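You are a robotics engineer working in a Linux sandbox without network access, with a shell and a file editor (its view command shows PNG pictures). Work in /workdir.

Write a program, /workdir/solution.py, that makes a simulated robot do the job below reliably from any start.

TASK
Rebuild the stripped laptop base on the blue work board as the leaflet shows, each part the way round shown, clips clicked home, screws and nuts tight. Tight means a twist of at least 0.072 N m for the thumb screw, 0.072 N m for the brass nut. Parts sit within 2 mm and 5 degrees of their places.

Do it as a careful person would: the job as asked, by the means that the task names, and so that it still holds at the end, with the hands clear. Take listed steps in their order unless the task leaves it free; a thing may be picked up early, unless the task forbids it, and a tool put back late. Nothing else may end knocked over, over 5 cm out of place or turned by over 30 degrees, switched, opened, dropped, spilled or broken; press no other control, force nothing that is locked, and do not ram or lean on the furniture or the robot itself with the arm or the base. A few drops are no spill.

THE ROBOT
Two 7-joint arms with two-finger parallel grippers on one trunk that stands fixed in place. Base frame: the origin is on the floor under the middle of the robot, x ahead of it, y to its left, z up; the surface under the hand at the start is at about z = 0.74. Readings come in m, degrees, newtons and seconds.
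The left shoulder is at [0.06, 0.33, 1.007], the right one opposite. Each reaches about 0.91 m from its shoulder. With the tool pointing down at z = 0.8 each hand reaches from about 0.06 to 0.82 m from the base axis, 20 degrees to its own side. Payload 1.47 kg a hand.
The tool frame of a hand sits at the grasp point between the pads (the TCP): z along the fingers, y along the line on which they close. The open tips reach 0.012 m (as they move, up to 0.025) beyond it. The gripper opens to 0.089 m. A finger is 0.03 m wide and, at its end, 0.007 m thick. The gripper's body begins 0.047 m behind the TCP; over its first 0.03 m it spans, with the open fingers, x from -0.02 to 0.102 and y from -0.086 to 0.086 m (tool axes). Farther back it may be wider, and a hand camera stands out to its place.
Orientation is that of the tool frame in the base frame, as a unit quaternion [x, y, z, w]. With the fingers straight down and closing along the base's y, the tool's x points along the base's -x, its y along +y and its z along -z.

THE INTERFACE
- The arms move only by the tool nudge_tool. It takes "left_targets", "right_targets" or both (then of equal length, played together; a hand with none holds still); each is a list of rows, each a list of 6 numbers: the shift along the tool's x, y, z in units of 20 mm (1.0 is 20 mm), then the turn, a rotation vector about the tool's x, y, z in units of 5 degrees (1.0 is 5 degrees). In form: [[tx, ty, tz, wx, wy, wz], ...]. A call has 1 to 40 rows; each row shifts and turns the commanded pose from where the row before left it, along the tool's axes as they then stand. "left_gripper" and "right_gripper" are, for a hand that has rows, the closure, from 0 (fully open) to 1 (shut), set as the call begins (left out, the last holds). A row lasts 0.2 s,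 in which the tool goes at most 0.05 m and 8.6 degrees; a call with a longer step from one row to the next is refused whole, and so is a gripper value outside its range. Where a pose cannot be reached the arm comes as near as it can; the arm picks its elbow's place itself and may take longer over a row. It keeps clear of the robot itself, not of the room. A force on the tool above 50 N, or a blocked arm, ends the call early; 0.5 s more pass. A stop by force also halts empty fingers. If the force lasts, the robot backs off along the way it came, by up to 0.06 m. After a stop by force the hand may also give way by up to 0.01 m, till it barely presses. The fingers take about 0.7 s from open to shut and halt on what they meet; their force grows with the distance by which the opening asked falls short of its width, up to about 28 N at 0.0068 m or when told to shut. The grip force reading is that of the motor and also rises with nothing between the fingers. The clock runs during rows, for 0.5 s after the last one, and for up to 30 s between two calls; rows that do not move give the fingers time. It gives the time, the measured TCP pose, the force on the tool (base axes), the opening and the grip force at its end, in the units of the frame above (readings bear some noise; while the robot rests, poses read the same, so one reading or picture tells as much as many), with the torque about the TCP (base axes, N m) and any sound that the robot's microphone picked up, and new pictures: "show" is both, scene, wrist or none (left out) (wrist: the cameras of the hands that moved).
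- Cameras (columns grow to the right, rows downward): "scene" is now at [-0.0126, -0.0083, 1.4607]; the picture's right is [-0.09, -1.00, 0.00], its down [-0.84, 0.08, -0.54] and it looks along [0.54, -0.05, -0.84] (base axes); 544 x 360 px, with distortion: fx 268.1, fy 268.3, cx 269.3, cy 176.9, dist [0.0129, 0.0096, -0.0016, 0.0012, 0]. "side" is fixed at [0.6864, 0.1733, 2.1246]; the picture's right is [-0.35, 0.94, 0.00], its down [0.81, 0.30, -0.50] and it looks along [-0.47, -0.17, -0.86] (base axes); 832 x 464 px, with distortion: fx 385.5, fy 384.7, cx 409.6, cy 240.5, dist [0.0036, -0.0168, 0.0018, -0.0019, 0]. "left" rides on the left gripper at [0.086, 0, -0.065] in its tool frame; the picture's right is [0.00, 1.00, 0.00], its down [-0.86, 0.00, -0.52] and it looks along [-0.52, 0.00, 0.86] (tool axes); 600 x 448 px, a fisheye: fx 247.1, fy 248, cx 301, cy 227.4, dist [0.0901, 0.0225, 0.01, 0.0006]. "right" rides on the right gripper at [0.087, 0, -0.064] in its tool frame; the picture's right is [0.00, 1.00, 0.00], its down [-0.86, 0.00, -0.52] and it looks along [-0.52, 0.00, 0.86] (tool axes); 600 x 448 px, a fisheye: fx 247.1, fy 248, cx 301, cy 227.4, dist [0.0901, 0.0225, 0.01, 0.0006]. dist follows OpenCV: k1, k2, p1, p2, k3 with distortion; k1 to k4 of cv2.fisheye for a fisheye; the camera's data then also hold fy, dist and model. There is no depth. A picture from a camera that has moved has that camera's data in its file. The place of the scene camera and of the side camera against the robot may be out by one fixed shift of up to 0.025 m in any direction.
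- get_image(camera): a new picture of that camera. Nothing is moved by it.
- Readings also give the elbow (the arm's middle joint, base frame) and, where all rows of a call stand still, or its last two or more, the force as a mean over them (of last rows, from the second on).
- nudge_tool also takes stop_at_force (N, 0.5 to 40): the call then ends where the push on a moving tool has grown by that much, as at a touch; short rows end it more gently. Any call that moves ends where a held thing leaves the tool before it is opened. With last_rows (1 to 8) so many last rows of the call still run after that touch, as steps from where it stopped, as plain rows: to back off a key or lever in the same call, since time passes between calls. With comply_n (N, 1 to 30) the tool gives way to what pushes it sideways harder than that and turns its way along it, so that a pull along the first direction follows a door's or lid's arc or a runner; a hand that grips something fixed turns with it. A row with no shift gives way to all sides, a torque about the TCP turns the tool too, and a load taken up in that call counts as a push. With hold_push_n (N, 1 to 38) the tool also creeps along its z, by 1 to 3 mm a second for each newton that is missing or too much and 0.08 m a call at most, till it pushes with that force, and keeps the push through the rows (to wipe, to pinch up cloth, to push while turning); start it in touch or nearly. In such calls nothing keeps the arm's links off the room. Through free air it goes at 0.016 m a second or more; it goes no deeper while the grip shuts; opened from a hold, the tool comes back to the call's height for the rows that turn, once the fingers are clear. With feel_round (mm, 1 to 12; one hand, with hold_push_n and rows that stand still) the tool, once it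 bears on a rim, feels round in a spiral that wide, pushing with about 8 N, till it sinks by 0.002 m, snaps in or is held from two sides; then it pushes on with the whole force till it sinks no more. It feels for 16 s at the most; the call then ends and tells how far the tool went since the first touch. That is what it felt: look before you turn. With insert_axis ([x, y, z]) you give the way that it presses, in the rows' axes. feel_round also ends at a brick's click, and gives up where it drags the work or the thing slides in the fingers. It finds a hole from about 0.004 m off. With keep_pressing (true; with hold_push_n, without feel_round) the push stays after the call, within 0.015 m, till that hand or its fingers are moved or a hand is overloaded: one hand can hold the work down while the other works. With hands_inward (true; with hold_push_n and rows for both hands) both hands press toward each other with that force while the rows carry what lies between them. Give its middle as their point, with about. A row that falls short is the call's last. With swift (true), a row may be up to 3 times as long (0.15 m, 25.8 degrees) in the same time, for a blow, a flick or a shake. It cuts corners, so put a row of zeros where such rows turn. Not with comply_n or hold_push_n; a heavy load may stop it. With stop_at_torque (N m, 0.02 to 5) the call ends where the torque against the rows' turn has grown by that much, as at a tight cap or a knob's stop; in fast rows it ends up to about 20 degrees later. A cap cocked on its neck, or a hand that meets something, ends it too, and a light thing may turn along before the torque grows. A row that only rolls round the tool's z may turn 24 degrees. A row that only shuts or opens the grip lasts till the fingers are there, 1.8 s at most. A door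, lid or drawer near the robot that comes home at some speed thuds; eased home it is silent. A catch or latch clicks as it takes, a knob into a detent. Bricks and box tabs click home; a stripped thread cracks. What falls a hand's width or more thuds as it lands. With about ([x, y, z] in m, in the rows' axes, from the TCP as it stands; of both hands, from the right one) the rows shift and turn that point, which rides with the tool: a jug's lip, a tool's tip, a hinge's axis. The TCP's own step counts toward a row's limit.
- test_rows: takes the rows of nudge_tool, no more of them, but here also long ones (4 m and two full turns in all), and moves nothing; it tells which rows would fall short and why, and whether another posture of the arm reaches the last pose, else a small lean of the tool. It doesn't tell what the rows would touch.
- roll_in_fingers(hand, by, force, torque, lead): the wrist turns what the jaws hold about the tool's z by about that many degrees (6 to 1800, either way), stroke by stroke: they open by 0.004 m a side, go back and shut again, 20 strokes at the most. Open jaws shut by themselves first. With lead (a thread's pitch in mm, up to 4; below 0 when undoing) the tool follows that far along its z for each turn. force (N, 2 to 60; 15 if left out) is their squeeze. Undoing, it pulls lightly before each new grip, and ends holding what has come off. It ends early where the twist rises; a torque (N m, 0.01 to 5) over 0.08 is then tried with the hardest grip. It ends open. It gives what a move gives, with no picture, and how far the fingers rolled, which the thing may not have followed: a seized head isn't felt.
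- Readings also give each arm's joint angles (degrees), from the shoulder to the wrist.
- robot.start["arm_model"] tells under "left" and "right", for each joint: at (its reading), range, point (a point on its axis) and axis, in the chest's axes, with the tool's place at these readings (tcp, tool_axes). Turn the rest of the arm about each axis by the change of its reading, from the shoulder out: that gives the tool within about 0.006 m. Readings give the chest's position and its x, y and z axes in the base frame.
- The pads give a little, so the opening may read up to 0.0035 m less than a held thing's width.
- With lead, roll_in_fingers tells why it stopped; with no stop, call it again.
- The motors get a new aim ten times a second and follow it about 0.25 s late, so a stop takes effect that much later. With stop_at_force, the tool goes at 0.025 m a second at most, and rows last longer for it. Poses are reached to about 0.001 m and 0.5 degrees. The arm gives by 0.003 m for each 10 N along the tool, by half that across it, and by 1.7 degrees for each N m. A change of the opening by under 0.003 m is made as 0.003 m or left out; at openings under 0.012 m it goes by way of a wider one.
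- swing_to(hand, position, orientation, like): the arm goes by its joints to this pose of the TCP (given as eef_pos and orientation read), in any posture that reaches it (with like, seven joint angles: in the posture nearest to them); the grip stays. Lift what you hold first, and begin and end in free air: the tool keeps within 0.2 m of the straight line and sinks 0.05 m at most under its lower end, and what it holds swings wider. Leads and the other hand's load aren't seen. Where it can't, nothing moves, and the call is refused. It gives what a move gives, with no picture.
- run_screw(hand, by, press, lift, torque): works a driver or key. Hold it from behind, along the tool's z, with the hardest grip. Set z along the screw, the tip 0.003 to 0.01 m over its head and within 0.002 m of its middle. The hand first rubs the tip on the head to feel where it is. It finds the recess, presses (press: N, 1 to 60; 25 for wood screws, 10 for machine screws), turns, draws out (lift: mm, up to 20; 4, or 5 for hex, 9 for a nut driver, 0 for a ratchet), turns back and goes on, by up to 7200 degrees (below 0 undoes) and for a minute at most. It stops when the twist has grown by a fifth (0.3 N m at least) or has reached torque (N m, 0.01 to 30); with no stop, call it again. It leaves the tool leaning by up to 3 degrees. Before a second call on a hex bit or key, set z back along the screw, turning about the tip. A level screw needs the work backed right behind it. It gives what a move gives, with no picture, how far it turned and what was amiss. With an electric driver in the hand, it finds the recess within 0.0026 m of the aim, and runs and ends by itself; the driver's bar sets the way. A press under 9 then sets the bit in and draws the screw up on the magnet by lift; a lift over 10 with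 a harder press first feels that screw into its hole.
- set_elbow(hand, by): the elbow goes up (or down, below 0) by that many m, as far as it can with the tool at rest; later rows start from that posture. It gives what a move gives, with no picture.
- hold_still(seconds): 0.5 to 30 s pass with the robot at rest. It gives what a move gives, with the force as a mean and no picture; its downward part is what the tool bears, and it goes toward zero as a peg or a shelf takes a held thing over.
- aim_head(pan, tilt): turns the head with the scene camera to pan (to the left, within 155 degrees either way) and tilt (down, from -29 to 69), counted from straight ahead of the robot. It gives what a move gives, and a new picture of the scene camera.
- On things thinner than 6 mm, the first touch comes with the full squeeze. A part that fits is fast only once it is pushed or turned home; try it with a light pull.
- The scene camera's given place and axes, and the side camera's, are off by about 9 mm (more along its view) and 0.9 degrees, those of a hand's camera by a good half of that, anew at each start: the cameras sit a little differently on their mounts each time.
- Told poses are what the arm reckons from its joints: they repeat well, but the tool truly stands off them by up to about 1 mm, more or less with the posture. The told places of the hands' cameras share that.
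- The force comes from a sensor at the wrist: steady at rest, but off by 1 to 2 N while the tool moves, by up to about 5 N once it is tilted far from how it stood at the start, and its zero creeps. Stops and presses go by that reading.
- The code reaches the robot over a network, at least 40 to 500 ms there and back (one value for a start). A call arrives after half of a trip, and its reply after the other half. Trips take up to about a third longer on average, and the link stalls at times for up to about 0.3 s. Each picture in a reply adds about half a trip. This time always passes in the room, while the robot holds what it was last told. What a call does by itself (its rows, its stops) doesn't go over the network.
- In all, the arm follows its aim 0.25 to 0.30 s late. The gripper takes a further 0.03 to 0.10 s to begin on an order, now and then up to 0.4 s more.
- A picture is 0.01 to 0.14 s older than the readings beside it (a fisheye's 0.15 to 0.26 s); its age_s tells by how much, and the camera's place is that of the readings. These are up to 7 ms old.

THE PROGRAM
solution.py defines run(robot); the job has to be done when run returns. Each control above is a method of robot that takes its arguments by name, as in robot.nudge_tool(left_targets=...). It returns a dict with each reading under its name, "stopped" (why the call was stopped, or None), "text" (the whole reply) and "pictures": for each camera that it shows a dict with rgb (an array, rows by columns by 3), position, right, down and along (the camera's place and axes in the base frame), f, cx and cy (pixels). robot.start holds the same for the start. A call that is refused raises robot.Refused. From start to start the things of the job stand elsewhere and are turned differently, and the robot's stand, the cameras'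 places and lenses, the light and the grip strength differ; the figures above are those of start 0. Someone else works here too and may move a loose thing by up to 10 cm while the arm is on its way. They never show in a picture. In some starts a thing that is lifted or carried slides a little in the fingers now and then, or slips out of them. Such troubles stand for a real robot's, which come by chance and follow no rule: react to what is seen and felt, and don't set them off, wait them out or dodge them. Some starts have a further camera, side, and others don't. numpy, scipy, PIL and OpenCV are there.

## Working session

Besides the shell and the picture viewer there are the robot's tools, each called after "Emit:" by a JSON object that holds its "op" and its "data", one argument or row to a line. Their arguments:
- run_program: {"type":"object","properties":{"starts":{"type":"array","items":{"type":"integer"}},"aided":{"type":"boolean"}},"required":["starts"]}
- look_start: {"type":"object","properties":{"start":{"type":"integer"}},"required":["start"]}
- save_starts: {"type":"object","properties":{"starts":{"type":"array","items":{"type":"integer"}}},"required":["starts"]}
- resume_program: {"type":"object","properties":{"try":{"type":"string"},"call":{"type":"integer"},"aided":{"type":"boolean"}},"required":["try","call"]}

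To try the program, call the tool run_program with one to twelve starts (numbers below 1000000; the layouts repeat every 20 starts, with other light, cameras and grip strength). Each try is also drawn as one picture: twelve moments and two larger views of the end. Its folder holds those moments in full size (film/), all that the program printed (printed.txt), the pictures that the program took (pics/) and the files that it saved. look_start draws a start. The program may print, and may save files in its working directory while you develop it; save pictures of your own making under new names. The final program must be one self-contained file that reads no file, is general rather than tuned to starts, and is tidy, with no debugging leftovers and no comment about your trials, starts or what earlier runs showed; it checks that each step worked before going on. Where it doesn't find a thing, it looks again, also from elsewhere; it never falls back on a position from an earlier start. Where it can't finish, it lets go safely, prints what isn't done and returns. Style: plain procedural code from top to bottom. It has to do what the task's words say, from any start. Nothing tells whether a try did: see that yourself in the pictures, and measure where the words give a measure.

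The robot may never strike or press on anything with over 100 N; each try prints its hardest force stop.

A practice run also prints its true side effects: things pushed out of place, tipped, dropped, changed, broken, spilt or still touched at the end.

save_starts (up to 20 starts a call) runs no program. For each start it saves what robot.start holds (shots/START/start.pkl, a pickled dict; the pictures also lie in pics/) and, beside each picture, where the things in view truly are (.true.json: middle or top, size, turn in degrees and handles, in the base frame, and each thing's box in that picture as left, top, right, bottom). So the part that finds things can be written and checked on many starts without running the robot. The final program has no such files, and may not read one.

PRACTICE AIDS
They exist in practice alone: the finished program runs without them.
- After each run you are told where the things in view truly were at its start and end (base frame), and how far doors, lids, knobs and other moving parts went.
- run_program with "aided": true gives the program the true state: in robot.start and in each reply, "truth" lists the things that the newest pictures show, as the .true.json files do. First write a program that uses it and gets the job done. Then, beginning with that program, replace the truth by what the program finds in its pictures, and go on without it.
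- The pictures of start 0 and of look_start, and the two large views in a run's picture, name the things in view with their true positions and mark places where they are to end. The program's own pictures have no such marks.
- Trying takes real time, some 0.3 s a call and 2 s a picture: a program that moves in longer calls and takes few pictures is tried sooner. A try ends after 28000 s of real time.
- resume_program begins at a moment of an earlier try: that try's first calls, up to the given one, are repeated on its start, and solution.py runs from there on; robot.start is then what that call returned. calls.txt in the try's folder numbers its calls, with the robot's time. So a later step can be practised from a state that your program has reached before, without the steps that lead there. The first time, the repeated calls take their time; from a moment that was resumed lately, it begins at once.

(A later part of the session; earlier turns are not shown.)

```bash
cd /workdir/dev && cat p2b_colour.py p2c_tones.py p3_fit.py p4_robot.py
```

```text
# ---------------------------------------------------------------- colours

# Usual brightness, blueness and greenness of each material, then the spread of each.
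COLOURS = {
    "any": (0.00, 0.10, 0.00, 0.90, 0.70, 0.30),
    "hole": (-0.80, 0.10, 0.00, 0.55, 0.70, 0.18),
    "shell": (-0.85, 0.05, -0.01, 0.38, 0.07, 0.03),
    "panel": (0.39, 0.05, 0.02, 0.14, 0.04, 0.02),
    "plastic": (-0.22, 0.09, 0.01, 0.38, 0.05, 0.03),
    "casing": (0.39, 0.11, 0.03, 0.12, 0.05, 0.02),
    "black": (-0.75, 0.20, 0.00, 0.33, 0.13, 0.03),
    "charcoal": (-0.62, 0.16, 0.00, 0.28, 0.05, 0.025),
    "bed": (-0.50, 0.16, 0.02, 0.25, 0.06, 0.06),
    "cream": (0.35, 0.00, 0.05, 0.25, 0.13, 0.04),
    "blue": (0.03, 0.96, 0.06, 0.23, 0.14, 0.04),
    "trim": (0.20, 0.12, 0.01, 0.30, 0.05, 0.02),
    "steel": (0.20, 0.10, 0.02, 0.42, 0.15, 0.06),
    "knurl": (0.08, 0.17, 0.01, 0.36, 0.10, 0.02),
    "thread": (-0.45, 0.15, 0.02, 0.30, 0.20, 0.04),
    "white": (0.56, 0.17, 0.00, 0.15, 0.04, 0.02),
    "gold": (0.23, -0.38, 0.15, 0.25, 0.18, 0.05),
    "orange": (0.07, -0.72, 0.15, 0.21, 0.17, 0.05),
    "red": (-0.17, -0.59, -0.35, 0.19, 0.21, 0.08),
    "green": (-0.13, 0.28, 0.30, 0.27, 0.09, 0.09),
    "ring": (0.09, -0.16, 0.02, 0.38, 0.27, 0.03),
    "copper": (0.05, -0.59, -0.03, 0.29, 0.16, 0.03),
    "fins": (-0.77, -0.33, -0.09, 0.37, 0.36, 0.06),
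    "brass": (0.00, -0.45, 0.18, 0.40, 0.18, 0.07),
    "pink": (0.35, -0.06, -0.16, 0.20, 0.05, 0.02),
    "board": (-0.10, 0.73, 0.02, 0.20, 0.06, 0.02),
    "table": (-0.16, 0.11, 0.01, 0.17, 0.06, 0.02),
    "dull brass": (-0.45, -0.20, 0.14, 0.35, 0.30, 0.06),
}
COLOUR_NAMES = list(COLOURS)
COLOUR_TABLE = np.array(list(COLOURS.values()), np.float32)


def tones_of(picture):
    """Brightness, blueness and greenness of each pixel, in light that is evened out by the blue board's colour."""
    small = cv2.resize(picture, None, fx=0.125, fy=0.125, interpolation=cv2.INTER_AREA) + 4
    logs = np.log(small)
    blueness = logs[..., 2] - logs[..., 0]
    board = (blueness > 0.45) & (blueness < 1.2) & (small[..., 1] > 40) & (small[..., 1] > small[..., 0] * 1.2)
    gains = np.ones(3)
    if board.sum() > 20:
        middle = np.median(logs[board], 0)
        board &= np.abs(logs - middle).max(2) < 0.5
        weight = cv2.GaussianBlur(board.astype(np.float32), (0, 0), 7)
        shading = cv2.GaussianBlur((logs - middle).mean(2) * board, (0, 0), 7) / (weight + 0.05)
        gains = np.exp(-cv2.resize(shading, picture.shape[1::-1]))[..., None] * (np.array([75, 115, 165]) / np.exp(middle))
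    red, green, blue = np.log(picture * gains + 10).astype(np.float32).transpose(2, 0, 1)
    return np.dstack([(red + green + blue) / 3 - 4.8, blue - red, green - (red + blue) / 2])


def likeness(tones, colours):
    table = COLOUR_TABLE[colours]
    return 0.1 + 0.9 * np.exp(-0.25 * np.sum(((tones - table[..., :3]) / table[..., 3:]) ** 2, -1))


def density(tones, middle, spread):
    """A bell with long tails: how usual these tones are for a colour."""
    return (1 + np.sum(((tones - middle) / spread) ** 2, -1) / 5) ** -4 / np.prod(spread, -1)


# ---------------------------------------------------------------- fitting a shape to pictures

def cast(solids, eye, targets):
    """First solid face on the line from the eye to each target: its colour, and the share of the way to it."""
    lines = targets - eye
    lengths = np.linalg.norm(lines, axis=1)
    nearest = np.full(len(targets), np.inf)
    colours = np.full(len(targets), COLOUR_NAMES.index("any"))
    for solid in solids:
        to_middle = solid["middle"] - eye
        near = np.flatnonzero(to_middle @ to_middle - (lines @ to_middle / lengths) ** 2 <= solid["radius"] ** 2)
        if len(near) == 0:
            continue
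        rates = lines[near] @ solid["normals"].T
        rates[np.abs(rates) < 1e-9] = 1e-9
        shares = (solid["limits"] - solid["normals"] @ eye) / rates
        entries = np.where(rates < 0, shares, -np.inf)
        faces = entries.argmax(1)
        entry = entries.max(1)
        hit = (entry > 0) & (entry < np.where(rates > 0, shares, np.inf).min(1)) & (entry < nearest[near])
        nearest[near[hit]] = entry[hit]
        colours[near[hit]] = np.array([COLOUR_NAMES.index(c) for c in solid["colours"]])[faces[hit]]
    return colours, nearest


def in_sight(view, points, blockers=()):
    """Which points lie in the usable part of the picture with no finger or other blocker before them."""
    pixels = project(view, points)
    height, width = view["tones"].shape[:2]
    seen = (pixels[:, 0] > 5) & (pixels[:, 0] < width - 6) & (pixels[:, 1] > 5) & (pixels[:, 1] < height - 6)
    if view["model"] == "fisheye":
        seen &= (np.hypot(pixels[:, 0] - width / 2, pixels[:, 1] - height / 2) < 0.49 * width) & (pixels[:, 1] < 0.87 * height)
    for solids, pose in list(view["blockers"]) + list(blockers):
        back = inverse(pose)
        seen &= cast(solids, carry(back, view["pose"][:3, 3]), carry(back, points))[1] > 1
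    return seen


def outline(solids, pose, view, blockers=(), most=450):
    """Points on the edges that the view shows, with each edge's direction and the colours to both sides."""
    eye = carry(inverse(pose), view["pose"][:3, 3])
    start, end, first, second, sharp = (np.array(column) for column in zip(*[e for s in solids for e in s["edges"]]))
    faces_first, faces_second = np.sum((eye - start) * first, 1) > 0, np.sum((eye - start) * second, 1) > 0
    shown = (faces_first != faces_second) | (faces_first & sharp)
    start, end = start[shown], end[shown]
    lengths = np.linalg.norm(end - start, axis=1)
    pixel = np.linalg.norm(start.mean(0) - eye) / view["f"]
    steps = np.arange(0.3 * pixel, lengths.sum(), max(1.2 * pixel, lengths.sum() / (2 * most)))
    index = np.searchsorted(np.cumsum(lengths), steps)
    along = unit(end - start)[index]
    points = end[index] - along * (np.cumsum(lengths)[index] - steps)[:, None]
    distances = np.linalg.norm(points - eye, axis=1)
    aside = unit(np.cross(along, points - eye)) * (distances / view["f"])[:, None]
    colours, shares = cast(solids, eye, np.r_[points - 1.2 * aside, points + 1.2 * aside, points - 0.2 * aside, points + 0.2 * aside])
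    colours, shares = colours.reshape(4, -1), shares.reshape(4, -1)
    keep = (shares[2:].min(0) > 1 - 1.5 / distances) & (colours[0] != colours[1]) & np.all(colours[:2] == colours[2:], 0)
    keep &= in_sight(view, carry(pose, points), blockers)
    return points[keep], along[keep], aside[keep], colours[0, keep], colours[1, keep]


def edge_strengths(solids, pose, view, reach, blockers=()):
    """For each outline point, how much the picture looks like that edge at steps along its normal."""
    points, along, aside, before, after = outline(solids, pose, view, blockers)
    if len(points) < 8:
        return None
    pixels = project(view, carry(pose, points))
    tangents = unit(project(view, carry(pose, points + 0.1 * along)) - pixels)
    normals = np.c_[-tangents[:, 1], tangents[:, 0]]
    normals *= np.sign(np.sum(normals * (project(view, carry(pose, points + aside)) - pixels), 1))[:, None]
    steps = np.arange(-reach - 2, reach + 2.01, 0.5)
    line = pixels[:, None] + normals[:, None] * steps[:, None]
    grey = sum(sample(view["picture"], line + tangents[:, None] * k) for k in (-0.8, 0, 0.8)) / 3
    slopes = np.linalg.norm(grey[:, 5:-3] - grey[:, 3:-5], axis=2)
    tones = sample(view["tones"], line)
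    match = 1.0
    for near, far, colours, beyond in ((tones[:, :-8], tones[:, 8:], before, after), (tones[:, 8:], tones[:, :-8], after, before)):
        match = match * likeness(near, colours[:, None])
        match[beyond == 0] *= 1.05 - 0.6 * likeness(far[beyond == 0], colours[beyond == 0, None])
    return {"points": points, "pixels": pixels, "normals": normals, "steps": steps[4:-4], "slopes": slopes,
            "strengths": slopes / (slopes + 12) * match}


def edge_offsets(edges, expected, reach):
    """The likeliest place of each edge along its normal, to a fraction of a pixel, and its weight."""
    slopes, steps = edges["slopes"], edges["steps"]
    peaks = np.zeros(slopes.shape, bool)
    peaks[:, 1:-1] = (slopes[:, 1:-1] >= slopes[:, :-2]) & (slopes[:, 1:-1] > slopes[:, 2:])
    rated = edges["strengths"] * peaks / (1 + ((steps - expected[:, None]) / reach) ** 4)
    rows, best = np.arange(len(slopes)), np.clip(rated.argmax(1), 1, len(steps) - 2)
    left, middle, right = slopes[rows, best - 1], slopes[rows, best], slopes[rows, best + 1]
    return steps[best] + 0.25 * np.clip((left - right) / np.minimum(left - 2 * middle + right, -1e-6), -1, 1), rated[rows, best]


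def common_offset(edges, reach):
    """The shift of the whole outline in the picture that suits all edges best, as offsets along the normals."""
    grid = np.arange(-reach, reach + 0.1, 0.75)
    shifts = np.array([(u, v) for u in grid for v in grid if math.hypot(u, v) <= reach])
    offsets = edges["normals"] @ shifts.T
    columns = np.clip(np.rint((offsets - edges["steps"][0]) * 2).astype(int), 0, len(edges["steps"]) - 1)
    totals = np.take_along_axis(edges["strengths"], columns, 1).sum(0)
    return offsets[:, np.argmax(totals * (1 - 0.1 * np.sum(shifts ** 2, 1) / reach ** 2))]


def adjust(scene, spreads, reaches, searches=True):
    """Least squares on edges. scene(values) lists (solids, pose, view, blockers); spreads are the values' priors.

    Returns the values and the share of outline points that ended on an edge of the picture."""
    spreads = np.array(spreads, float)
    values, agreement = np.zeros(len(spreads)), 0.0
    for stage, reach in enumerate(reaches):
        found = []
        for number, (solids, pose, view, blockers) in enumerate(scene(values)):
            edges = edge_strengths(solids, pose, view, reach + 1, blockers)
            if edges:
                rough = searches and stage == 0
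                expected = common_offset(edges, reach) if rough else np.zeros(len(edges["points"]))
                offsets, weights = edge_offsets(edges, expected, min(reach, 2.5) if rough else reach)
                found.append((number, edges, offsets, weights))
        if not found:
            return values, 0.0

        def misses(trial):
            placed = scene(trial)
            return np.concatenate([np.sum((project(placed[n][2], carry(placed[n][1], e["points"])) - e["pixels"]) * e["normals"], 1) - o
                                   for n, e, o, _ in found])

        weights = np.concatenate([w for *_, w in found])
        errors = misses(values)
        rates = np.array([(misses(values + 0.01 * step) - errors) / 0.01 for step in np.eye(len(values))]).T
        change = np.zeros(len(values))
        for softness in np.geomspace(reach, max(0.4, reach / 4), 5):
            trust = 2 * weights / (1 + ((errors + rates @ change) / softness) ** 2)
            change = -np.linalg.solve((rates.T * trust) @ rates + np.diag(spreads ** -2), (rates.T * trust) @ errors + values / spreads ** 2)
        values = values + change
        agreement = float(np.mean(np.minimum(weights / 0.15, 1) * np.exp(-(errors + rates @ change) ** 2)))
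    return values, agreement


def fit(solids, pose, views, spreads, reaches=(6, 3, 2, 1.5), axes=np.eye(4), blockers=()):
    """Refines a pose. The spreads limit its shifts along and turns about the given axes, through its middle."""
    corners = np.concatenate([s["corners"] for s in solids])
    pivot = shift(*carry(pose, corners.mean(0)))
    pivot[:3, :3] = axes[:3, :3]
    local = inverse(pivot) @ pose

    def moved(values):
        return pivot @ shift(*values[:3]) @ spin(values[3:]) @ local

    values, agreement = adjust(lambda v: [(solids, moved(v), view, blockers) for view in views], spreads, reaches)
    return moved(values), agreement


# ---------------------------------------------------------------- moving the hands

HANDS = ("left", "right")
DOWN = np.diag([-1.0, 1.0, -1.0, 1.0])
FULL_GAP = 88.8
REACH = 712.0

world = {}


def ask(control, **arguments):
    """Makes a call and keeps its readings. A call that is refused counts as stopped."""
    try:
        reply = getattr(world["robot"], control)(**arguments)
    except world["robot"].Refused as refusal:
        reply = {**world["robot"].hold_still(seconds=0.5), "stopped": "refused", "text": f"stopped: {refusal}"}
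    world["readings"].update(reply)
    world["snapped"] |= bool(re.search("heard:.*(snap|click)", reply["text"]))
    world["slipped"] |= "left the tool" in reply["text"]
    world["aims"].pop(arguments.get("hand"), None)
    return reply


def side_of(hand):
    return 1 if hand == "left" else -1


def other_hand(hand):
    return HANDS[1 - HANDS.index(hand)]


def reading(hand, name):
    return np.array(world["readings"][f"{hand}_{name}"], float)


def tool_pose(hand):
    pose = shift(*1000 * reading(hand, "eef_pos"))
    pose[:3, :3] = Rotation.from_quat(reading(hand, "orientation")).as_matrix()
    return pose


def gap_of(hand):
    return 1000 * float(reading(hand, "finger_gap"))


def tip_length(gap):
    """How far the fingertips reach beyond the tool's point; they swing on an arc as they close."""
    return math.sqrt(54.5 ** 2 - (gap / 2 - 8.5) ** 2) - 29


def fingers(gap, margin=0.0):
    """The two fingers as solids in the tool's frame: pad, backing and link."""
    solids = []
    for half_width, inner, outer, behind, length in ((15, 0, 7, 0, 40), (11, 7, 14, 17, 43), (20, 3, 48, 45, 50)):
        end = tip_length(gap) - behind + margin
        for side in (1, -1):
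            y0, y1 = sorted([side * (gap / 2 + inner - margin), side * (gap / 2 + outer + margin)])
            solids.append(box(-half_width - margin, half_width + margin, y0, y1, end - length, end, "black"))
    return solids


def from_shoulder(hand, point):
    """Distance and bearing of a point from a hand's shoulder, seen from above."""
    x, y = np.array(point[:2]) - 1000 * np.array(world["readings"]["arm_model"][hand]["point"][0][:2])
    return math.hypot(x, y), math.degrees(math.atan2(y, x))


def wrist_angle(hand, pose):
    """The turn of the wrist that a pose needs, from 0 to 360; the wrist cannot pass from one end to the other."""
    return (yaw_of(pose @ DOWN) - from_shoulder(hand, pose[:3, 3])[1]) % 360


def present_wrist_angle(hand):
    joint = reading(hand, "joint angles")[6]
    by_joint = 180 + side_of(hand) * joint
    return by_joint + wrap(wrist_angle(hand, tool_pose(hand)) - by_joint)


def upright(hand, point, wrist):
    """The tool pointing down at a point, with the wrist at the given angle."""
    return shift(*point) @ turn("z", wrist + from_shoulder(hand, point)[1]) @ DOWN


def aim_of(hand):
    """The pose that the motors aim at. Rows count from it, and the tool stands within a millimetre of it."""
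    return world["aims"].get(hand, tool_pose(hand))


def aim_after(hand, poses, text):
    """Where the motors aim after a call that was to go through these poses."""
    tool, aim = tool_pose(hand), poses[-1]
    if "row's line" in text:
        row = min(int(re.search(r"stopped in row (\d+)", text)[1]), len(poses) - 1)
        way = unit((poses[row] - poses[row - 1])[:3, 3])
        aim = shift(*way * (way @ (tool - poses[row])[:3, 3])) @ poses[row]
        return aim if close(aim, tool, 2, 2) else tool
    if "stopped" in text or "out of reach" in text:
        return tool
    if np.linalg.norm(reading(hand, "force")) > 3 or not close(poses[-3:][0], aim, 10, 4):
        return aim if close(aim, tool, 6, 4) else tool
    off = inverse(aim) @ tool
    return aim @ shift(*0.25 * off[:3, 3]) @ spin(0.25 * rotation_of(off)) if close(aim, tool, 1.4, 1.5) else tool


def play(poses, **options):
    """One call: each hand goes from its aim, the first of its poses, through the others, one row for each."""
    for hand, mine in poses.items():
        steps = [inverse(before) @ after for before, after in zip(mine, mine[1:])]
        options[f"{hand}_targets"] = [np.round(np.r_[step[:3, 3] / 20, rotation_of(step) / 5], 6).tolist() for step in steps]
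    reply = ask("nudge_tool", **options)
    for hand, mine in poses.items():
        world["aims"][hand] = tool_pose(hand) if "hold_push_n" in options else aim_after(hand, mine, reply["text"])
    return reply


def poses_through(hand, stops, stride):
    """Poses a row apart that lead from a hand's aim through the given stops, turning the way that its wrist allows."""
    poses, wrist = [aim_of(hand)], present_wrist_angle(hand)
    for stop in stops:
        start = poses[-1]
        yaws = [yaw_of(pose @ DOWN) for pose in (start, stop)]
        leans = [rotation_of(turn("z", -yaw) @ pose @ DOWN) for yaw, pose in zip(yaws, (start, stop))]
        sweep = from_shoulder(hand, stop[:3, 3])[1] - from_shoulder(hand, start[:3, 3])[1]
        twist = wrap(yaws[1] - yaws[0])
        if abs(wrist + twist - sweep - 180) > max(192, abs(wrist - 180) + 8):
            twist -= math.copysign(360, wrist + twist - sweep - 180)
        wrist += twist - sweep
        way = stop[:3, 3] - start[:3, 3]
        count = math.ceil(max(np.linalg.norm(way) / stride, math.hypot(twist, np.linalg.norm(leans[1] - leans[0])) / 8.2, 1))
        for share in np.arange(1, count + 1) / count:
            poses.append(shift(*start[:3, 3] + share * way) @ turn("z", yaws[0] + share * twist)
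                         @ spin(leans[0] + share * (leans[1] - leans[0])) @ DOWN)
    return poses


def closure(gap):
    return float(np.clip(1 - gap / FULL_GAP, 0, 1))


def move(paths, gaps=None, stride=45.0, rest=0, **options):
    """Takes each hand through its list of stops, then rests for some rows. Returns the last reply."""
    poses = {hand: poses_through(hand, stops, stride) for hand, stops in paths.items()}
    count = max(len(mine) for mine in poses.values()) + rest
    poses = {hand: mine + mine[-1:] * (count - len(mine)) for hand, mine in poses.items()}
    options.update({f"{hand}_gripper": closure(gap) for hand, gap in (gaps or {}).items()})
    for first in range(0, count - 1, 40):
        reply = play({hand: mine[first:first + 41] for hand, mine in poses.items()}, **options)
        if reply["stopped"] or "out of reach" in reply["text"]:
            break
    return reply


def stay(hand, rows, **options):
    return play({hand: [aim_of(hand)] * (rows + 1)}, **options)


def set_gap(hand, gap):
    return stay(hand, 1, **{f"{hand}_gripper": closure(gap)})


def advance(hand, pose, force, stride=2.0):
    """Goes toward a pose till it meets a force. Returns how far short of the pose it ended."""
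    move({hand: [pose]}, stride=stride, stop_at_force=force)
    return float((pose[:3, 3] - tool_pose(hand)[:3, 3]) @ pose[:3, 2])


def withdraw(hand, distance, rest=0):
    move({hand: [aim_of(hand) @ shift(0, 0, -distance)]}, stride=8, rest=rest)


def pushed(hand, pose, depth):
    """The aim that presses straight down from a pose; under load the arm also gives outward, away from its shoulder."""
    outward = turn("z", from_shoulder(hand, pose[:3, 3])[1])[:3, 0]
    return shift(*-depth * (0.5 * outward + [0, 0, 1])) @ pose


def roll(hand, point, wrist, gap, offset=0, **options):
    """Sets the fingers, then turns the upright tool about a point, offset from it along its x, till the wrist stands at an angle."""
    first = present_wrist_angle(hand)
    angles = np.linspace(first, wrist, 2 + int(abs(wrist - first) / (8 if offset else 23)))
    poses = [upright(hand, point, angle) @ shift(offset, 0, 0) for angle in angles]
    return play({hand: [aim_of(hand)] * 2 + poses}, **{f"{hand}_gripper": closure(gap)}, **options)


def flipped(hand):
    """Whether the tool points down with the wrist turned over, which leaves it little room to turn."""
    return tilt_of(tool_pose(hand) @ DOWN) < 10 and abs(reading(hand, "joint angles")[4]) > 75


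def wound_up(hand):
    """Whether an empty hand points down with the shoulder's joints turned far against each other, near their ends."""
    joints = reading(hand, "joint angles")
    return tilt_of(tool_pose(hand) @ DOWN) < 10 and reading(hand, "grasp_force") < 5 and max(abs(joints[0] - 10), abs(joints[2])) > 100


def swing(hand, pose, like=None):
    """Goes by the joints to a pose in free air, by default with the elbow above the line from shoulder to hand. Tells whether it could."""
    side = side_of(hand)
    like = like or [-side * from_shoulder(hand, pose[:3, 3])[1], 5, 0, 110, 0, 65, side * (wrist_angle(hand, pose) - 180)]
    orientation = Rotation.from_matrix(pose[:3, :3]).as_quat().tolist()
    return ask("swing_to", hand=hand, position=(pose[:3, 3] / 1000).tolist(), orientation=orientation, like=like)["stopped"] != "refused"
```

```bash
cd /workdir/dev && cat p5_look.py p6_calib.py
```

```text
# ---------------------------------------------------------------- looking for things

def lines_of_sight(view):
    """The direction in which each pixel looks, in the camera's axes."""
    angles = np.radians(np.arange(0, 88 if view["model"] == "fisheye" else 60, 0.25))
    ahead = np.c_[np.sin(angles), 0 * angles, np.cos(angles)]
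    radii = (project({**view, "pose": np.eye(4)}, ahead)[:, 0] - view["cx"]) / view["f"]
    rows, columns = np.indices(view["picture"].shape[:2])
    x, y = (columns - view["cx"]) / view["f"], (rows - view["cy"]) / view["fy"]
    radius = np.hypot(x, y) + 1e-9
    angle = np.interp(radius, radii, angles)
    return np.dstack([x / radius * np.sin(angle), y / radius * np.sin(angle), np.cos(angle)]).astype(np.float32)


def colour_density(tones, colours):
    table = COLOUR_TABLE[colours]
    return density(tones, table[..., :3], table[..., 3:])


def ground_density(tones):
    """How usual each pixel's tones are for bare board or table, going by the pixels round it."""
    coarse = cv2.medianBlur(np.clip(tones[::4, ::4] * 64 + 128.5, 0, 255).astype(np.uint8), 13)
    coarse = (coarse.astype(np.float32) - 128) / 64
    grounds = [COLOUR_NAMES.index(c) for c in ("board", "table")]
    likes = [np.clip(2.5 * likeness(coarse, c) - 0.5, 0, 1).astype(np.float32) for c in grounds]
    total = np.ones(tones.shape[:2], np.float32)
    for ground, like in zip(grounds, likes):
        weight = cv2.GaussianBlur(like, (0, 0), 1.5)
        local = cv2.GaussianBlur(coarse * like[..., None], (0, 0), 1.5) / (weight[..., None] + 1e-6)
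        local, weight, other = (cv2.resize(image, tones.shape[1::-1]) for image in (local, weight, 1 - np.maximum(*likes)))
        lit = density(tones, local, np.float32([0.08, 0.05, 0.03]))
        shaded = density(tones, local - np.float32([0.2, 0, 0]), np.float32([0.16, 0.06, 0.03]))
        total += np.minimum(4 * weight, 1) * (0.7 * lit + 0.2 * shaded) + 0.4 * other * colour_density(tones, ground)
    return total


def make_view(camera, picture):
    view = {key: picture[key] for key in ("f", "fy", "cx", "cy", "dist", "model")}
    view.update(camera=camera, pose=shift(*1000 * np.array(picture["position"])), blockers=[], picture=picture["rgb"].astype(np.float32))
    view["pose"][:3, :3] = np.array([picture["right"], picture["down"], picture["along"]]).T
    view["tones"] = tones_of(view["picture"])
    if camera in HANDS:
        view["tool"] = tool_pose(camera)
        view["pose"] = view["tool"] @ world["mounts"].setdefault(camera, inverse(view["tool"]) @ view["pose"])
        view["blockers"] = [(fingers(gap_of(camera), 0.6), view["tool"])]
    if camera not in world["rays"]:
        world["rays"][camera] = lines_of_sight(view)
    return view


def look(camera):
    return make_view(camera, ask("get_image", camera=camera)["pictures"][camera])


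def level_of_board():
    return world["board"]["pose"][2, 3] - 3


def heights_under(points, things):
    """The top of the table, the board or whichever of these things stands under each point."""
    tops = np.full(len(points), level_of_board() - 8)
    eye = points.mean(0) + [0, 0, 1e5]
    for thing in [world["board"], *things]:
        back = inverse(thing["pose"])
        shares = cast(solids_of(thing), carry(back, eye), carry(back, points))[1]
        hit = np.isfinite(shares)
        tops[hit] = np.maximum(tops[hit], eye[2] + shares[hit] * (points[hit, 2] - eye[2]))
    return tops


def terrain(things, points, margins):
    """For each margin, a function that gives the highest top that near to very many points, among the given ones, at once.

    With a margin below 0 it gives the lowest top."""
    flat = points[..., :2].reshape(-1, 2)
    low, high = flat.min(0) - max(margins) - 3, flat.max(0) + max(margins) + 3
    step = max(0.7, math.sqrt(np.prod(high - low) / 1.2e5))
    grid = np.indices(np.ceil((high - low) / step).astype(int) + 1)
    tops = heights_under(np.c_[low + step * grid.reshape(2, -1).T, np.zeros(grid[0].size)], things).reshape(grid[0].shape)

    def lookup(margin):
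        reach = cv2.getStructuringElement(cv2.MORPH_ELLIPSE, (2 * round(abs(margin) / step) + 1,) * 2)
        image = cv2.dilate(tops, reach) if margin > 0 else cv2.erode(tops, reach)
        return lambda spots: image[tuple(np.clip(np.rint((spots[..., i] - low[i]) / step).astype(int), 0, image.shape[i] - 1) for i in (0, 1))]

    return [lookup(margin) for margin in margins]


def highest_near(points, things, margin):
    return terrain(things, points, [margin])[0](points)


def built():
    return [thing for thing in world["things"] if thing.get("fitted")]


@functools.cache
def skin(name):
    """Points all over a thing's surface, the way that each faces with its share of the area as length, and their colours."""
    corners, parts = corners_of(SHAPES[name]), []
    low, size = corners.min(0), np.ptp(corners, axis=0)
    step = math.sqrt(size @ np.roll(size, 1) / (400 if name == "heat sink" else 110))
    for normal in np.r_[np.eye(3), -np.eye(3)]:
        counts = np.where(normal, 1, np.ceil(size / step)).astype(int)
        cells = low + size * (np.indices(counts).reshape(3, -1).T + 0.5) / counts
        eye = cells.mean(0) + 1e5 * normal
        colours, shares = cast(SHAPES[name], eye, cells)
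        hit = np.isfinite(shares)
        area = np.prod(np.where(normal, 1, size / counts))
        parts.append((eye + shares[hit, None] * (cells[hit] - eye), np.tile(area * normal, (hit.sum(), 1)), colours[hit]))
    points, faces, colours = (np.concatenate(column) for column in zip(*parts))
    return points, faces * 3 / np.abs(faces).sum(), colours


def centre_of(thing):
    return carry(thing["pose"], skin(thing["name"])[0].mean(0))


def clearances(name, pose, margin):
    """Points of a thing as offsets from its middle, and how far each is over the ground if the outline is widened by a margin."""
    points = np.r_[corners_of(SHAPES[name], pose), carry(pose, skin(name)[0])]
    offsets = points - middle_of(name, pose)
    return offsets, points[:, 2] - heights_under(points + margin * unit(offsets * [1, 1, 0]), built())


def tottering(offsets, gaps):
    """How far a thing could still sink, or tip over to some side."""
    ways = np.array([turn("z", bearing)[:2, 0] for bearing in range(0, 360, 45)])
    return np.max([np.where(offsets[..., :2] @ way > -1.5, gaps, np.inf).min(-1) for way in ways], 0)


def unrest(name, pose):
    """How far a thing at this pose is from lying at rest on the ground."""
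    return max(-clearances(name, pose, -2)[1].min(), tottering(*clearances(name, pose, 2)), 0)


def board_before(name, pose):
    """The board as a blocker, if a thing reaches down behind its edge."""
    low = name in SMALL and corners_of(SHAPES[name], pose)[:, 2].min() < level_of_board() - 4
    return [(SHAPES["board"], shift(0, 0, -0.5) @ world["board"]["pose"])] if low else []


def covered(solids, pose, view, step=1, blockers=()):
    """The rows and columns of the pixels that a shape covers, with its colours and distances there."""
    height, width = view["tones"].shape[:2]
    pixels = project(view, corners_of(solids, pose))
    margin = 2 + 0.1 * np.ptp(pixels, axis=0).max()
    low = np.maximum(pixels.min(0) - margin, 0).astype(int) // step * step
    high = np.maximum(np.minimum(pixels.max(0) + margin, [width, height]).astype(int), low)
    rows, columns = (grid.ravel() for grid in np.mgrid[low[1]:high[1]:step, low[0]:high[0]:step])
    camera = inverse(pose) @ view["pose"]
    colours, distances = cast(solids, camera[:3, 3], carry(camera, world["rays"][view["camera"]][rows, columns]))
    hit = np.isfinite(distances)
    for others, place in blockers:
        camera = inverse(place) @ view["pose"]
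        hit &= distances < cast(others, camera[:3, 3], carry(camera, world["rays"][view["camera"]][rows, columns]))[1]
    return rows[hit], columns[hit], colours[hit], distances[hit]


def usual_of(view):
    """For each pixel, how well it is explained without a further thing; 0 where the view shows nothing of use."""
    if "usual" not in view:
        view["usual"] = ground_density(view["tones"])
        rays = world["rays"][view["camera"]][::4, ::4]
        seen = in_sight(view, carry(view["pose"], 400 * rays.reshape(-1, 3))).reshape(rays.shape[:2])
        view["usual"] *= cv2.resize(seen.astype(np.uint8), view["usual"].shape[::-1], interpolation=cv2.INTER_NEAREST)
    return view["usual"]


def explain(things, view, sure):
    """Marks known things in a view, so that they are not taken for others. The surer, the less may lie on them."""
    usual = usual_of(view)
    nearest, shown = np.full(usual.shape, np.inf), np.full(usual.shape, -1)
    for thing in things:
        rows, columns, colours, distances = covered(solids_of(thing), thing["pose"], view, 2)
        front = distances < nearest[rows, columns]
        nearest[rows[front], columns[front]], shown[rows[front], columns[front]] = distances[front], colours[front]
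    usual[(cv2.dilate(np.uint8(shown >= 0), np.ones((2, 2))) > 0) & (usual > 0)] = sure
    for colour in np.unique(shown[shown >= 0]):
        mask = (cv2.dilate(np.uint8(shown == colour), np.ones((5, 5))) > 0) & (usual > 0)
        usual[mask] = np.maximum(usual[mask], colour_density(view["tones"][mask], colour) + sure)


def evidence(view, rows, columns, colours):
    """How much better these pixels suit the given colours than what is expected there anyway."""
    usual = usual_of(view)[rows, columns]
    return np.clip(np.log((colour_density(view["tones"][rows, columns], colours) + 0.3) / (usual + 1e-3)), -3, 3) * (usual > 0)


def pixels_at(view, points):
    height, width = view["tones"].shape[:2]
    pixels = np.rint(project(view, points)).astype(int)
    return np.clip(pixels[..., 1], 0, height - 1), np.clip(pixels[..., 0], 0, width - 1)


def stencil(name, lie):
    """A lying thing seen from above: points with their colours and weights. Those round its rim weigh against it."""
    solids = SHAPES[name]
    corners = corners_of(solids, lie)
    lie = shift(*-middle_of(name, lie)[:2], -corners[:, 2].min()) @ lie
    low, high = corners_of(solids, lie).min(0), corners_of(solids, lie).max(0)
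    step = math.sqrt(np.prod(high[:2] - low[:2]) / {"heat sink": 500, "base": 400}.get(name, 40 + 1.2 * max(high - low)))
    x, y = np.meshgrid(*[np.arange(-2.5 * step, h - l + 3 * step, step) + l for l, h in zip(low[:2], high[:2])])
    floor, eye = np.c_[x.ravel(), y.ravel(), 0 * x.ravel()], np.array([0, 0, 5000.0])
    colours, shares = cast(solids, carry(inverse(lie), eye), carry(inverse(lie), floor))
    inside = np.isfinite(shares)
    away = cv2.distanceTransform((~inside).reshape(x.shape).astype(np.uint8), cv2.DIST_L2, 3).ravel()
    rim = (away > 1.5) & (away < 2.5) if step < 3 else (away > 0) & (away < 1.5)
    floor[:, 2] = np.where(inside, 5000 * (1 - shares), high[2] / 2)
    counts = np.bincount(colours[inside])
    weights = counts[colours[inside]] ** -0.4
    return {"lie": lie, "points": np.r_[floor[inside], floor[rim]], "size": np.sort(high[:2] - low[:2]),
            "colours": np.r_[colours[inside], np.full(rim.sum(), counts.argmax())],
            "weights": np.r_[weights / weights.sum(), np.full(rim.sum(), -1.4 / rim.sum())]}


def rate_places(pattern, places, view, level):
    """How well a stencil suits a view at each place, given as x, y and yaw."""
    cos, sin = np.cos(np.radians(places[:, 2:])), np.sin(np.radians(places[:, 2:]))
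    x, y, z = pattern["points"].T
    points = np.stack([places[:, :1] + cos * x - sin * y, places[:, 1:2] + sin * x + cos * y, level + z + 0 * cos], -1)
    marks = evidence(view, *pixels_at(view, points), pattern["colours"])
    return np.where(pattern["weights"] < 0, np.maximum(marks, 0), marks) @ pattern["weights"]


def view_costs(views, points):
    """For each view and point, a figure that is low where the point is seen from near and from above."""
    costs = []
    for view in views:
        lines = view["pose"][:3, 3] - points
        seen = usual_of(view)[pixels_at(view, points)] > 0
        for dx, dy in ((15, 15), (15, -15), (-15, 15), (-15, -15)):
            seen = seen * (1 - 0.2 * (usual_of(view)[pixels_at(view, points + [dx, dy, 0])] == 0))
        costs.append(np.sum(lines ** 2, 1) / np.maximum(lines[:, 2], 1) / (seen + 1e-6))
    return np.array(costs)


def best_apart(name, rated_places, size, count, variety):
    """The best-rated places, each a rating, a place and a view: up to variety of them, turned differently, at any one spot."""
    chosen = []
    for item in sorted(rated_places, key=lambda item: -item[0]):
        near = [place for _, place, _ in chosen if math.dist(place[:2], item[1][:2]) < 5 + 0.55 * size]
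        if len(chosen) < count and len(near) < variety and all(abs(wrap(place[2] - item[1][2], PERIODS.get(name, 360))) > 55 for place in near):
            chosen.append(item)
    return chosen


def candidates(name, views, centre, extent, level, count, variety=2):
    """The likeliest rough poses of a thing that lies at about this level, within an extent of the centre.

    For each way of lying it gives up to count poses, and up to variety of them at any one spot."""
    poses = []
    for lie in LIES.get(name, [np.eye(4)]) + FALLEN_LIES.get(name, []) * world["upset"]:
        pattern = stencil(name, lie)
        step = min(max(2.5, pattern["size"][0] / 6), 6 if name == "heat sink" else 30)
        steps = np.array([step, step, min(30, math.degrees(2.2 * step / pattern["size"][1]))])
        x, y = np.meshgrid(*[np.arange(-e, e + step / 2, step) + c for c, e in zip(centre, extent)])
        points = np.c_[x.ravel(), y.ravel(), np.full(x.size, level + 5)]
        costs = view_costs(views, points)
        found, refined = [], []
        for number, view in enumerate(views):
            mine = points[(costs.argmin(0) == number) & (costs.min(0) < 1e4)]
            spots = mine[:, None] + np.array([(u, v, 0) for u in (-1, 0, 1) for v in (-1, 0, 1)]) * step * 1.2
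            marks = np.max([evidence(view, *pixels_at(view, spots), c) for c in set(pattern["colours"])], 0)
            mine = mine[np.mean(marks > -0.3, 1) > 0.4]
            places = np.array([(*point[:2], yaw) for point in mine for yaw in np.arange(0, 360, steps[2])]).reshape(-1, 3)
            if len(places):
                ratings = np.concatenate([rate_places(pattern, places[i:i + 2000], view, level) for i in range(0, len(places), 2000)])
                found += [(ratings[i], places[i], view) for i in np.argsort(-ratings)[:1000] if ratings[i] > -0.6]
        for rating, place, view in best_apart(name, found, pattern["size"][1], 3 * count + 3, variety + 1):
            for share in 0.5 ** np.arange(1, math.log2(step) + 1):
                trials = place + share * steps * (np.indices((5, 5, 3)).reshape(3, -1).T - [2, 2, 1])
                ratings = rate_places(pattern, trials, view, level)
                rating, place = ratings.max(), trials[ratings.argmax()]
            refined.append((rating, place, view))
        for _, place, _ in best_apart(name, refined, pattern["size"][1], count, variety):
            poses.append(shift(*place[:2], level) @ turn("z", place[2]) @ pattern["lie"])
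    return poses


def tumbled(thing, views, count):
    """The likeliest poses of a thing that lies any way up near its last known place, by random trials that are bettered round by round."""
    name, centre = thing["name"], centre_of(thing)
    points, faces, colours = skin(name)
    middle, random = points.mean(0), np.random.default_rng(0)
    points, radius = points - middle, np.linalg.norm(points - middle, axis=1).max()
    grounds = terrain(all_but(thing), centre + np.array([[1], [-1]]) * (25 + 1.5 * radius), [-1.5, 1.5])
    kinds, colours = np.unique(colours, return_inverse=True)
    maps = [np.array([cv2.GaussianBlur(evidence(view, slice(None), slice(None), kind), (0, 0), 1.2) for kind in kinds]) for view in views]

    def judge(turns, places):
        offsets = points @ turns.transpose(0, 2, 1)
        spots = offsets + places[:, None]
        places[:, 2] = (grounds[0](spots) - offsets[..., 2]).max(1)
        spots = offsets + places[:, None]
        rating = -0.12 * np.clip(tottering(offsets, spots[..., 2] - grounds[1](spots)) - 1, 0, 6)
        for view, marks in zip(views, maps):
            facing = np.maximum(np.einsum("nij,ni->nj", turns, unit(view["pose"][:3, 3] - places)) @ faces.T, 0)
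            rating += np.sum(facing * marks[(colours, *pixels_at(view, spots))], 1) / len(views)
        return rating

    turns = (Rotation.from_rotvec(random.uniform(0, 2 * math.pi, (8000, 1)) * [0, 0, 1])
             * Rotation.from_rotvec(random.normal(0, 0.2, (8000, 3)))).as_matrix()
    turns = np.r_[turns[:5000], turns[5000:] @ turn("x", 180)[:3, :3], Rotation.random(12000, random).as_matrix()]
    places = centre + random.normal(0, 4 + 0.15 * radius, (len(turns), 3))
    ratings = np.concatenate([judge(turns[i:i + 2000], places[i:i + 2000]) for i in range(0, len(turns), 2000)])
    best = np.argsort(-ratings)[:200]
    turns, places, ratings = turns[best], places[best], ratings[best]
    for spread in np.geomspace(1, 0.15, 50):
        new_turns = Rotation.from_rotvec(random.normal(0, 0.15 * spread, places.shape)).as_matrix() @ turns
        new_places = places + random.normal(0, (1.5 + 0.05 * radius) * spread, places.shape)
        new_ratings = judge(new_turns, new_places)
        better = new_ratings > ratings
        turns[better], places[better], ratings[better] = new_turns[better], new_places[better], new_ratings[better]
    poses = []
    for i in np.argsort(-ratings):
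        pose = shift(*places[i] - turns[i] @ middle)
        pose[:3, :3] = turns[i]
        alike = [close(pose, other, 4, 180 if name in ROUND else 18) and pose[:3, 2] @ other[:3, 2] > 0.95 for other in poses]
        if len(poses) < count and not any(alike):
            poses.append(pose)
    return poses


def best_views(name, pose, views, count):
    costs = view_costs(views, middle_of(name, pose)[None])[:, 0]
    return [views[i] for i in np.argsort(costs)[:count] if costs[i] < 2.2 * costs.min()]


def suitability(name, pose, views):
    """How well the colours of the views suit a thing at this pose, less how far its main colour spills over its rim."""
    step = 3 if name in ("base", "mainboard", "battery") else 1
    marks, kinds, spills = [], [], []
    for view in views:
        rows, columns, colours, _ = covered(SHAPES[name], pose, view, step, board_before(name, pose))
        seen = usual_of(view)[rows, columns] > 0
        if seen.sum() > 15:
            mask = np.ones(view["usual"].shape, np.uint8)
            mask[rows, columns] = 0
            away = cv2.distanceTransform(mask, cv2.DIST_L2, 3)
            marks.append(evidence(view, rows[seen], columns[seen], colours[seen]))
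            kinds.append(colours[seen])
            spills.append(evidence(view, *np.nonzero((away > 1.5 + step) & (away < 4 + step)), np.bincount(colours).argmax()))
    if not marks:
        return -3.0
    kinds = np.concatenate(kinds)
    return float(np.average(np.concatenate(marks), weights=np.bincount(kinds)[kinds] ** -0.4) - np.maximum(np.concatenate(spills), 0).mean())


def brightness_round(pose, view, radii, angles, heights):
    """A view's brightness at points round a thing's axis; the angles count from the side toward the camera."""
    eye = carry(inverse(pose), view["pose"][:3, 3])
    angles = math.atan2(eye[1], eye[0]) + np.radians(angles)
    points = np.stack(np.broadcast_arrays(radii * np.cos(angles), radii * np.sin(angles), heights), -1)
    return sample(view["tones"], project(view, carry(pose, points)))[..., 0]


def ribbing(pose, view):
    """How clearly a view shows the ribs on the side of a screw's head, from 0 to 1."""
    grey = brightness_round(pose, view, 6.15, np.linspace(-48, 48, 25), np.linspace(3.2, 8.4, 8)[:, None])
    bends = grey[:, 2:-2] - (grey[:, :-4] + grey[:, 4:]) / 2
    return float(np.clip(np.median(np.abs(bends.mean(0))) / (0.03 + np.median(bends.std(0))) - 0.25, 0, 1))


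def shows_collar(pose, views):
    """Whether the slanting views show a dark arc on top of a standing nut: its collar, which belongs underneath."""
    slanting = [view for view in views if unit(carry(inverse(pose), view["pose"][:3, 3]))[2] < 0.88]
    profiles = [brightness_round(pose, view, np.arange(2.5, 6, 0.5)[:, None], np.arange(-50, 51, 5), 10).mean(1) for view in slanting]
    return bool(profiles) and np.mean([(grey[0] + grey[-1]) / 2 - grey[2:5].min() for grey in profiles]) > 0.11


def rated(name, pose, views, spreads, reaches):
    """Fits a thing to the views and rates the result."""
    pose, agreement = fit(SHAPES[name], pose, views, spreads, reaches, blockers=board_before(name, pose))
    rating = suitability(name, pose, views) + 4 * agreement
    if name in SMALL:
        rating -= 0.2 * np.clip(unrest(name, pose) - 1, 0, 6)
    if name in FALLEN_LIES and pose[2, 2] < -0.5:
        rating -= 0.4
    if name == "screw":
        rating += 2.5 * max(ribbing(pose, view) for view in views) - 1
    return {"name": name, "pose": pose, "rating": rating, "agreement": agreement, "fallen": False}


def sighting_of(name, pose, views):
    """Finds how high a thing lies on the first view's line of sight, and fits it from there."""
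    eye = views[0]["pose"][:3, 3] - middle_of(name, pose)
    reach = max(3.5, 2.5 * views[0]["f"] / np.linalg.norm(eye))
    spreads = [3, 3, 3, 6, 6, 6] if len(views) > 1 else [3, 3, 1, 3, 3, 6]
    if name in SMALL:
        drop = level_of_board() - corners_of(SHAPES[name], pose)[:, 2].min()
        rises = {round(rise) for rise in (drop, drop - 8, -clearances(name, pose, -2)[1].min(), 0)}
        lifts = [shift(*eye * rise / eye[2]) @ pose for rise in rises]
        pose = max(lifts, key=lambda lifted: suitability(name, lifted, views) - 0.2 * min(unrest(name, lifted), 7))
        spreads[2] /= 3
    elif len(views) > 1:
        lifts = [shift(*eye * rise / eye[2]) @ pose for rise in (0, -8, -4, 4, 8, 14)]
        pose = max(lifts, key=lambda lifted: suitability(name, lifted, views[1:]))
    return rated(name, pose, views, spreads, (reach, reach, 2.5, 1.5))


def find(name, views, centre, extent, level, count=4, variety=2):
    """Sightings of a thing, the best first."""
    poses = candidates(name, views, centre, extent, level, count, variety)
    return sorted((sighting_of(name, pose, best_views(name, pose, views, 3)) for pose in poses), key=rating_of, reverse=True)


def rating_of(sighting):
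    return sighting["rating"]


def agreement_with(name, pose, view):
    return fit(SHAPES[name], pose, [view], [0.3] * 6, (1.5,), blockers=board_before(name, pose))[1]


def laid_flat(name, pose):
    """The pose, turned about the thing's middle till the thing lies level."""
    up = pose[2, :3] * ([1, 1, 0] if name in ROUND and abs(pose[2, 2]) < 0.7 else np.abs(pose[2, :3]) == np.abs(pose[2, :3]).max())
    axis, middle = np.cross(pose[:3, :3] @ unit(up), [0, 0, 1]), middle_of(name, pose)
    return shift(*middle) @ spin(unit(axis) * math.degrees(math.asin(np.linalg.norm(axis)))) @ shift(*-middle) @ pose


def examine(thing, views):
    """The best sighting of a thing at about its last known place, with all the poses that look alike tried out.

    The first view is from above; it alone tells which way a screw points."""
    name, known = thing["name"], thing["pose"]
    judges = views[:1] if name == "screw" else views
    extent, count = ((22, 22), 3) if thing["fallen"] else ((14, 14), 2)
    poses = [known] + candidates(name, views[:1], middle_of(name, known)[:2], extent, corners_of(SHAPES[name], known)[:, 2].min(), count)
    sightings = [sighting_of(name, pose, judges) for pose in poses]
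    if thing["fallen"]:
        sightings += [rated(name, pose, judges, [3, 3, 3, 7, 7, 7], (6, 6, 2.5, 1.5)) for pose in tumbled(thing, views, 14)]
    best = max(sightings, key=rating_of)
    centre = shift(*SHAPES[name][0]["middle"])
    start = shift(*middle_of(name, best["pose"])) if name in ROUND else best["pose"] @ centre
    others = [sighting_of(name, start @ change @ inverse(centre), judges) for change in LOOKALIKES.get(name, [turn("z", 180)])]
    best = max([best] + others, key=rating_of)
    if len(judges) < len(views):
        best = sighting_of(name, best["pose"], views)
    level = rated(name, laid_flat(name, best["pose"]), views, [2, 2, 2 if len(views) > 1 else 0.5, 0.1, 0.1, 4], (3, 2, 1.5))
    note("examined", name, len(views), best["rating"], best["agreement"], best["pose"], "level", level["rating"], level["pose"], sorted([round(o["rating"], 1) for o in others])[-3:])
    if level["rating"] > best["rating"] - (1.5 if name == "cell" and unrest(name, level["pose"]) < 1 else 0.3):
        best = level
    if name == "nut" and abs(best["pose"][2, 2]) > 0.7:
        standing = best["pose"] @ UPENDED if best["pose"][2, 2] < 0 else best["pose"]
        best["pose"] = standing @ UPENDED if thing.get("upended") or shows_collar(standing, views) else standing
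    if name in ROUND:
        best["pose"] = frame(best["pose"][:3, 3], best["pose"][:3, 2], known[:3, 0] + 0.01 * known[:3, 1])
    return best


# ---------------------------------------------------------------- calibrating the hand cameras

def remounted(view, mount):
    return {**view, "pose": view["tool"] @ mount}


def solve_mount(views, base):
    """How a hand's camera really sits, and where the base lies, from views of the base at several wrist angles."""
    solids, mount, spreads = SHAPES["base"], world["mounts"][views[0]["camera"]], np.array([8, 8, 8, 1, 1, 1, 20, 20, 0.05, 0.1, 0.1, 5])
    marks = np.array([(60, 0, 0), (-60, 0, 0), (0, -120, 0), (0, 60, 0)])

    def changed(values):
        return mount @ shift(*values[:3]) @ spin(values[3:6]), base @ shift(*values[6:9]) @ spin(values[9:])

    def misses(values):
        trial, pose = changed(values)
        gaps = [carry(view["tool"] @ trial @ from_camera, marks) - carry(pose, marks) for view, from_camera in seen]
        return np.r_[np.ravel(gaps), values / spreads]

    def scene(values):
        trial, pose = changed(values)
        return [(solids, pose, remounted(view, trial), ()) for view in views]

    for _ in range(2):
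        seen = []
        for view in (remounted(view, mount) for view in views):
            guesses = [base] + candidates("base", [view], base[:2, 3], (30, 30), base[2, 3] - 3, 1)
            pose, agreement = max((fit(solids, guess, [view], [8, 8, 8, 1.5, 1.5, 2], (16, 8, 4, 2, 1.5)) for guess in guesses), key=lambda f: f[1])
            if agreement > 0.45:
                seen.append((view, inverse(view["pose"]) @ pose))
        mount, base = changed(least_squares(misses, np.zeros(12), loss="soft_l1", f_scale=0.5).x)
    values, agreement = adjust(scene, [3, 3, 3, 1, 1, 1, 3, 3, 0.01, 0.05, 0.05, 1], (3, 2, 1.5), False)
    return (*changed(values), agreement * len(seen) / len(views))
```

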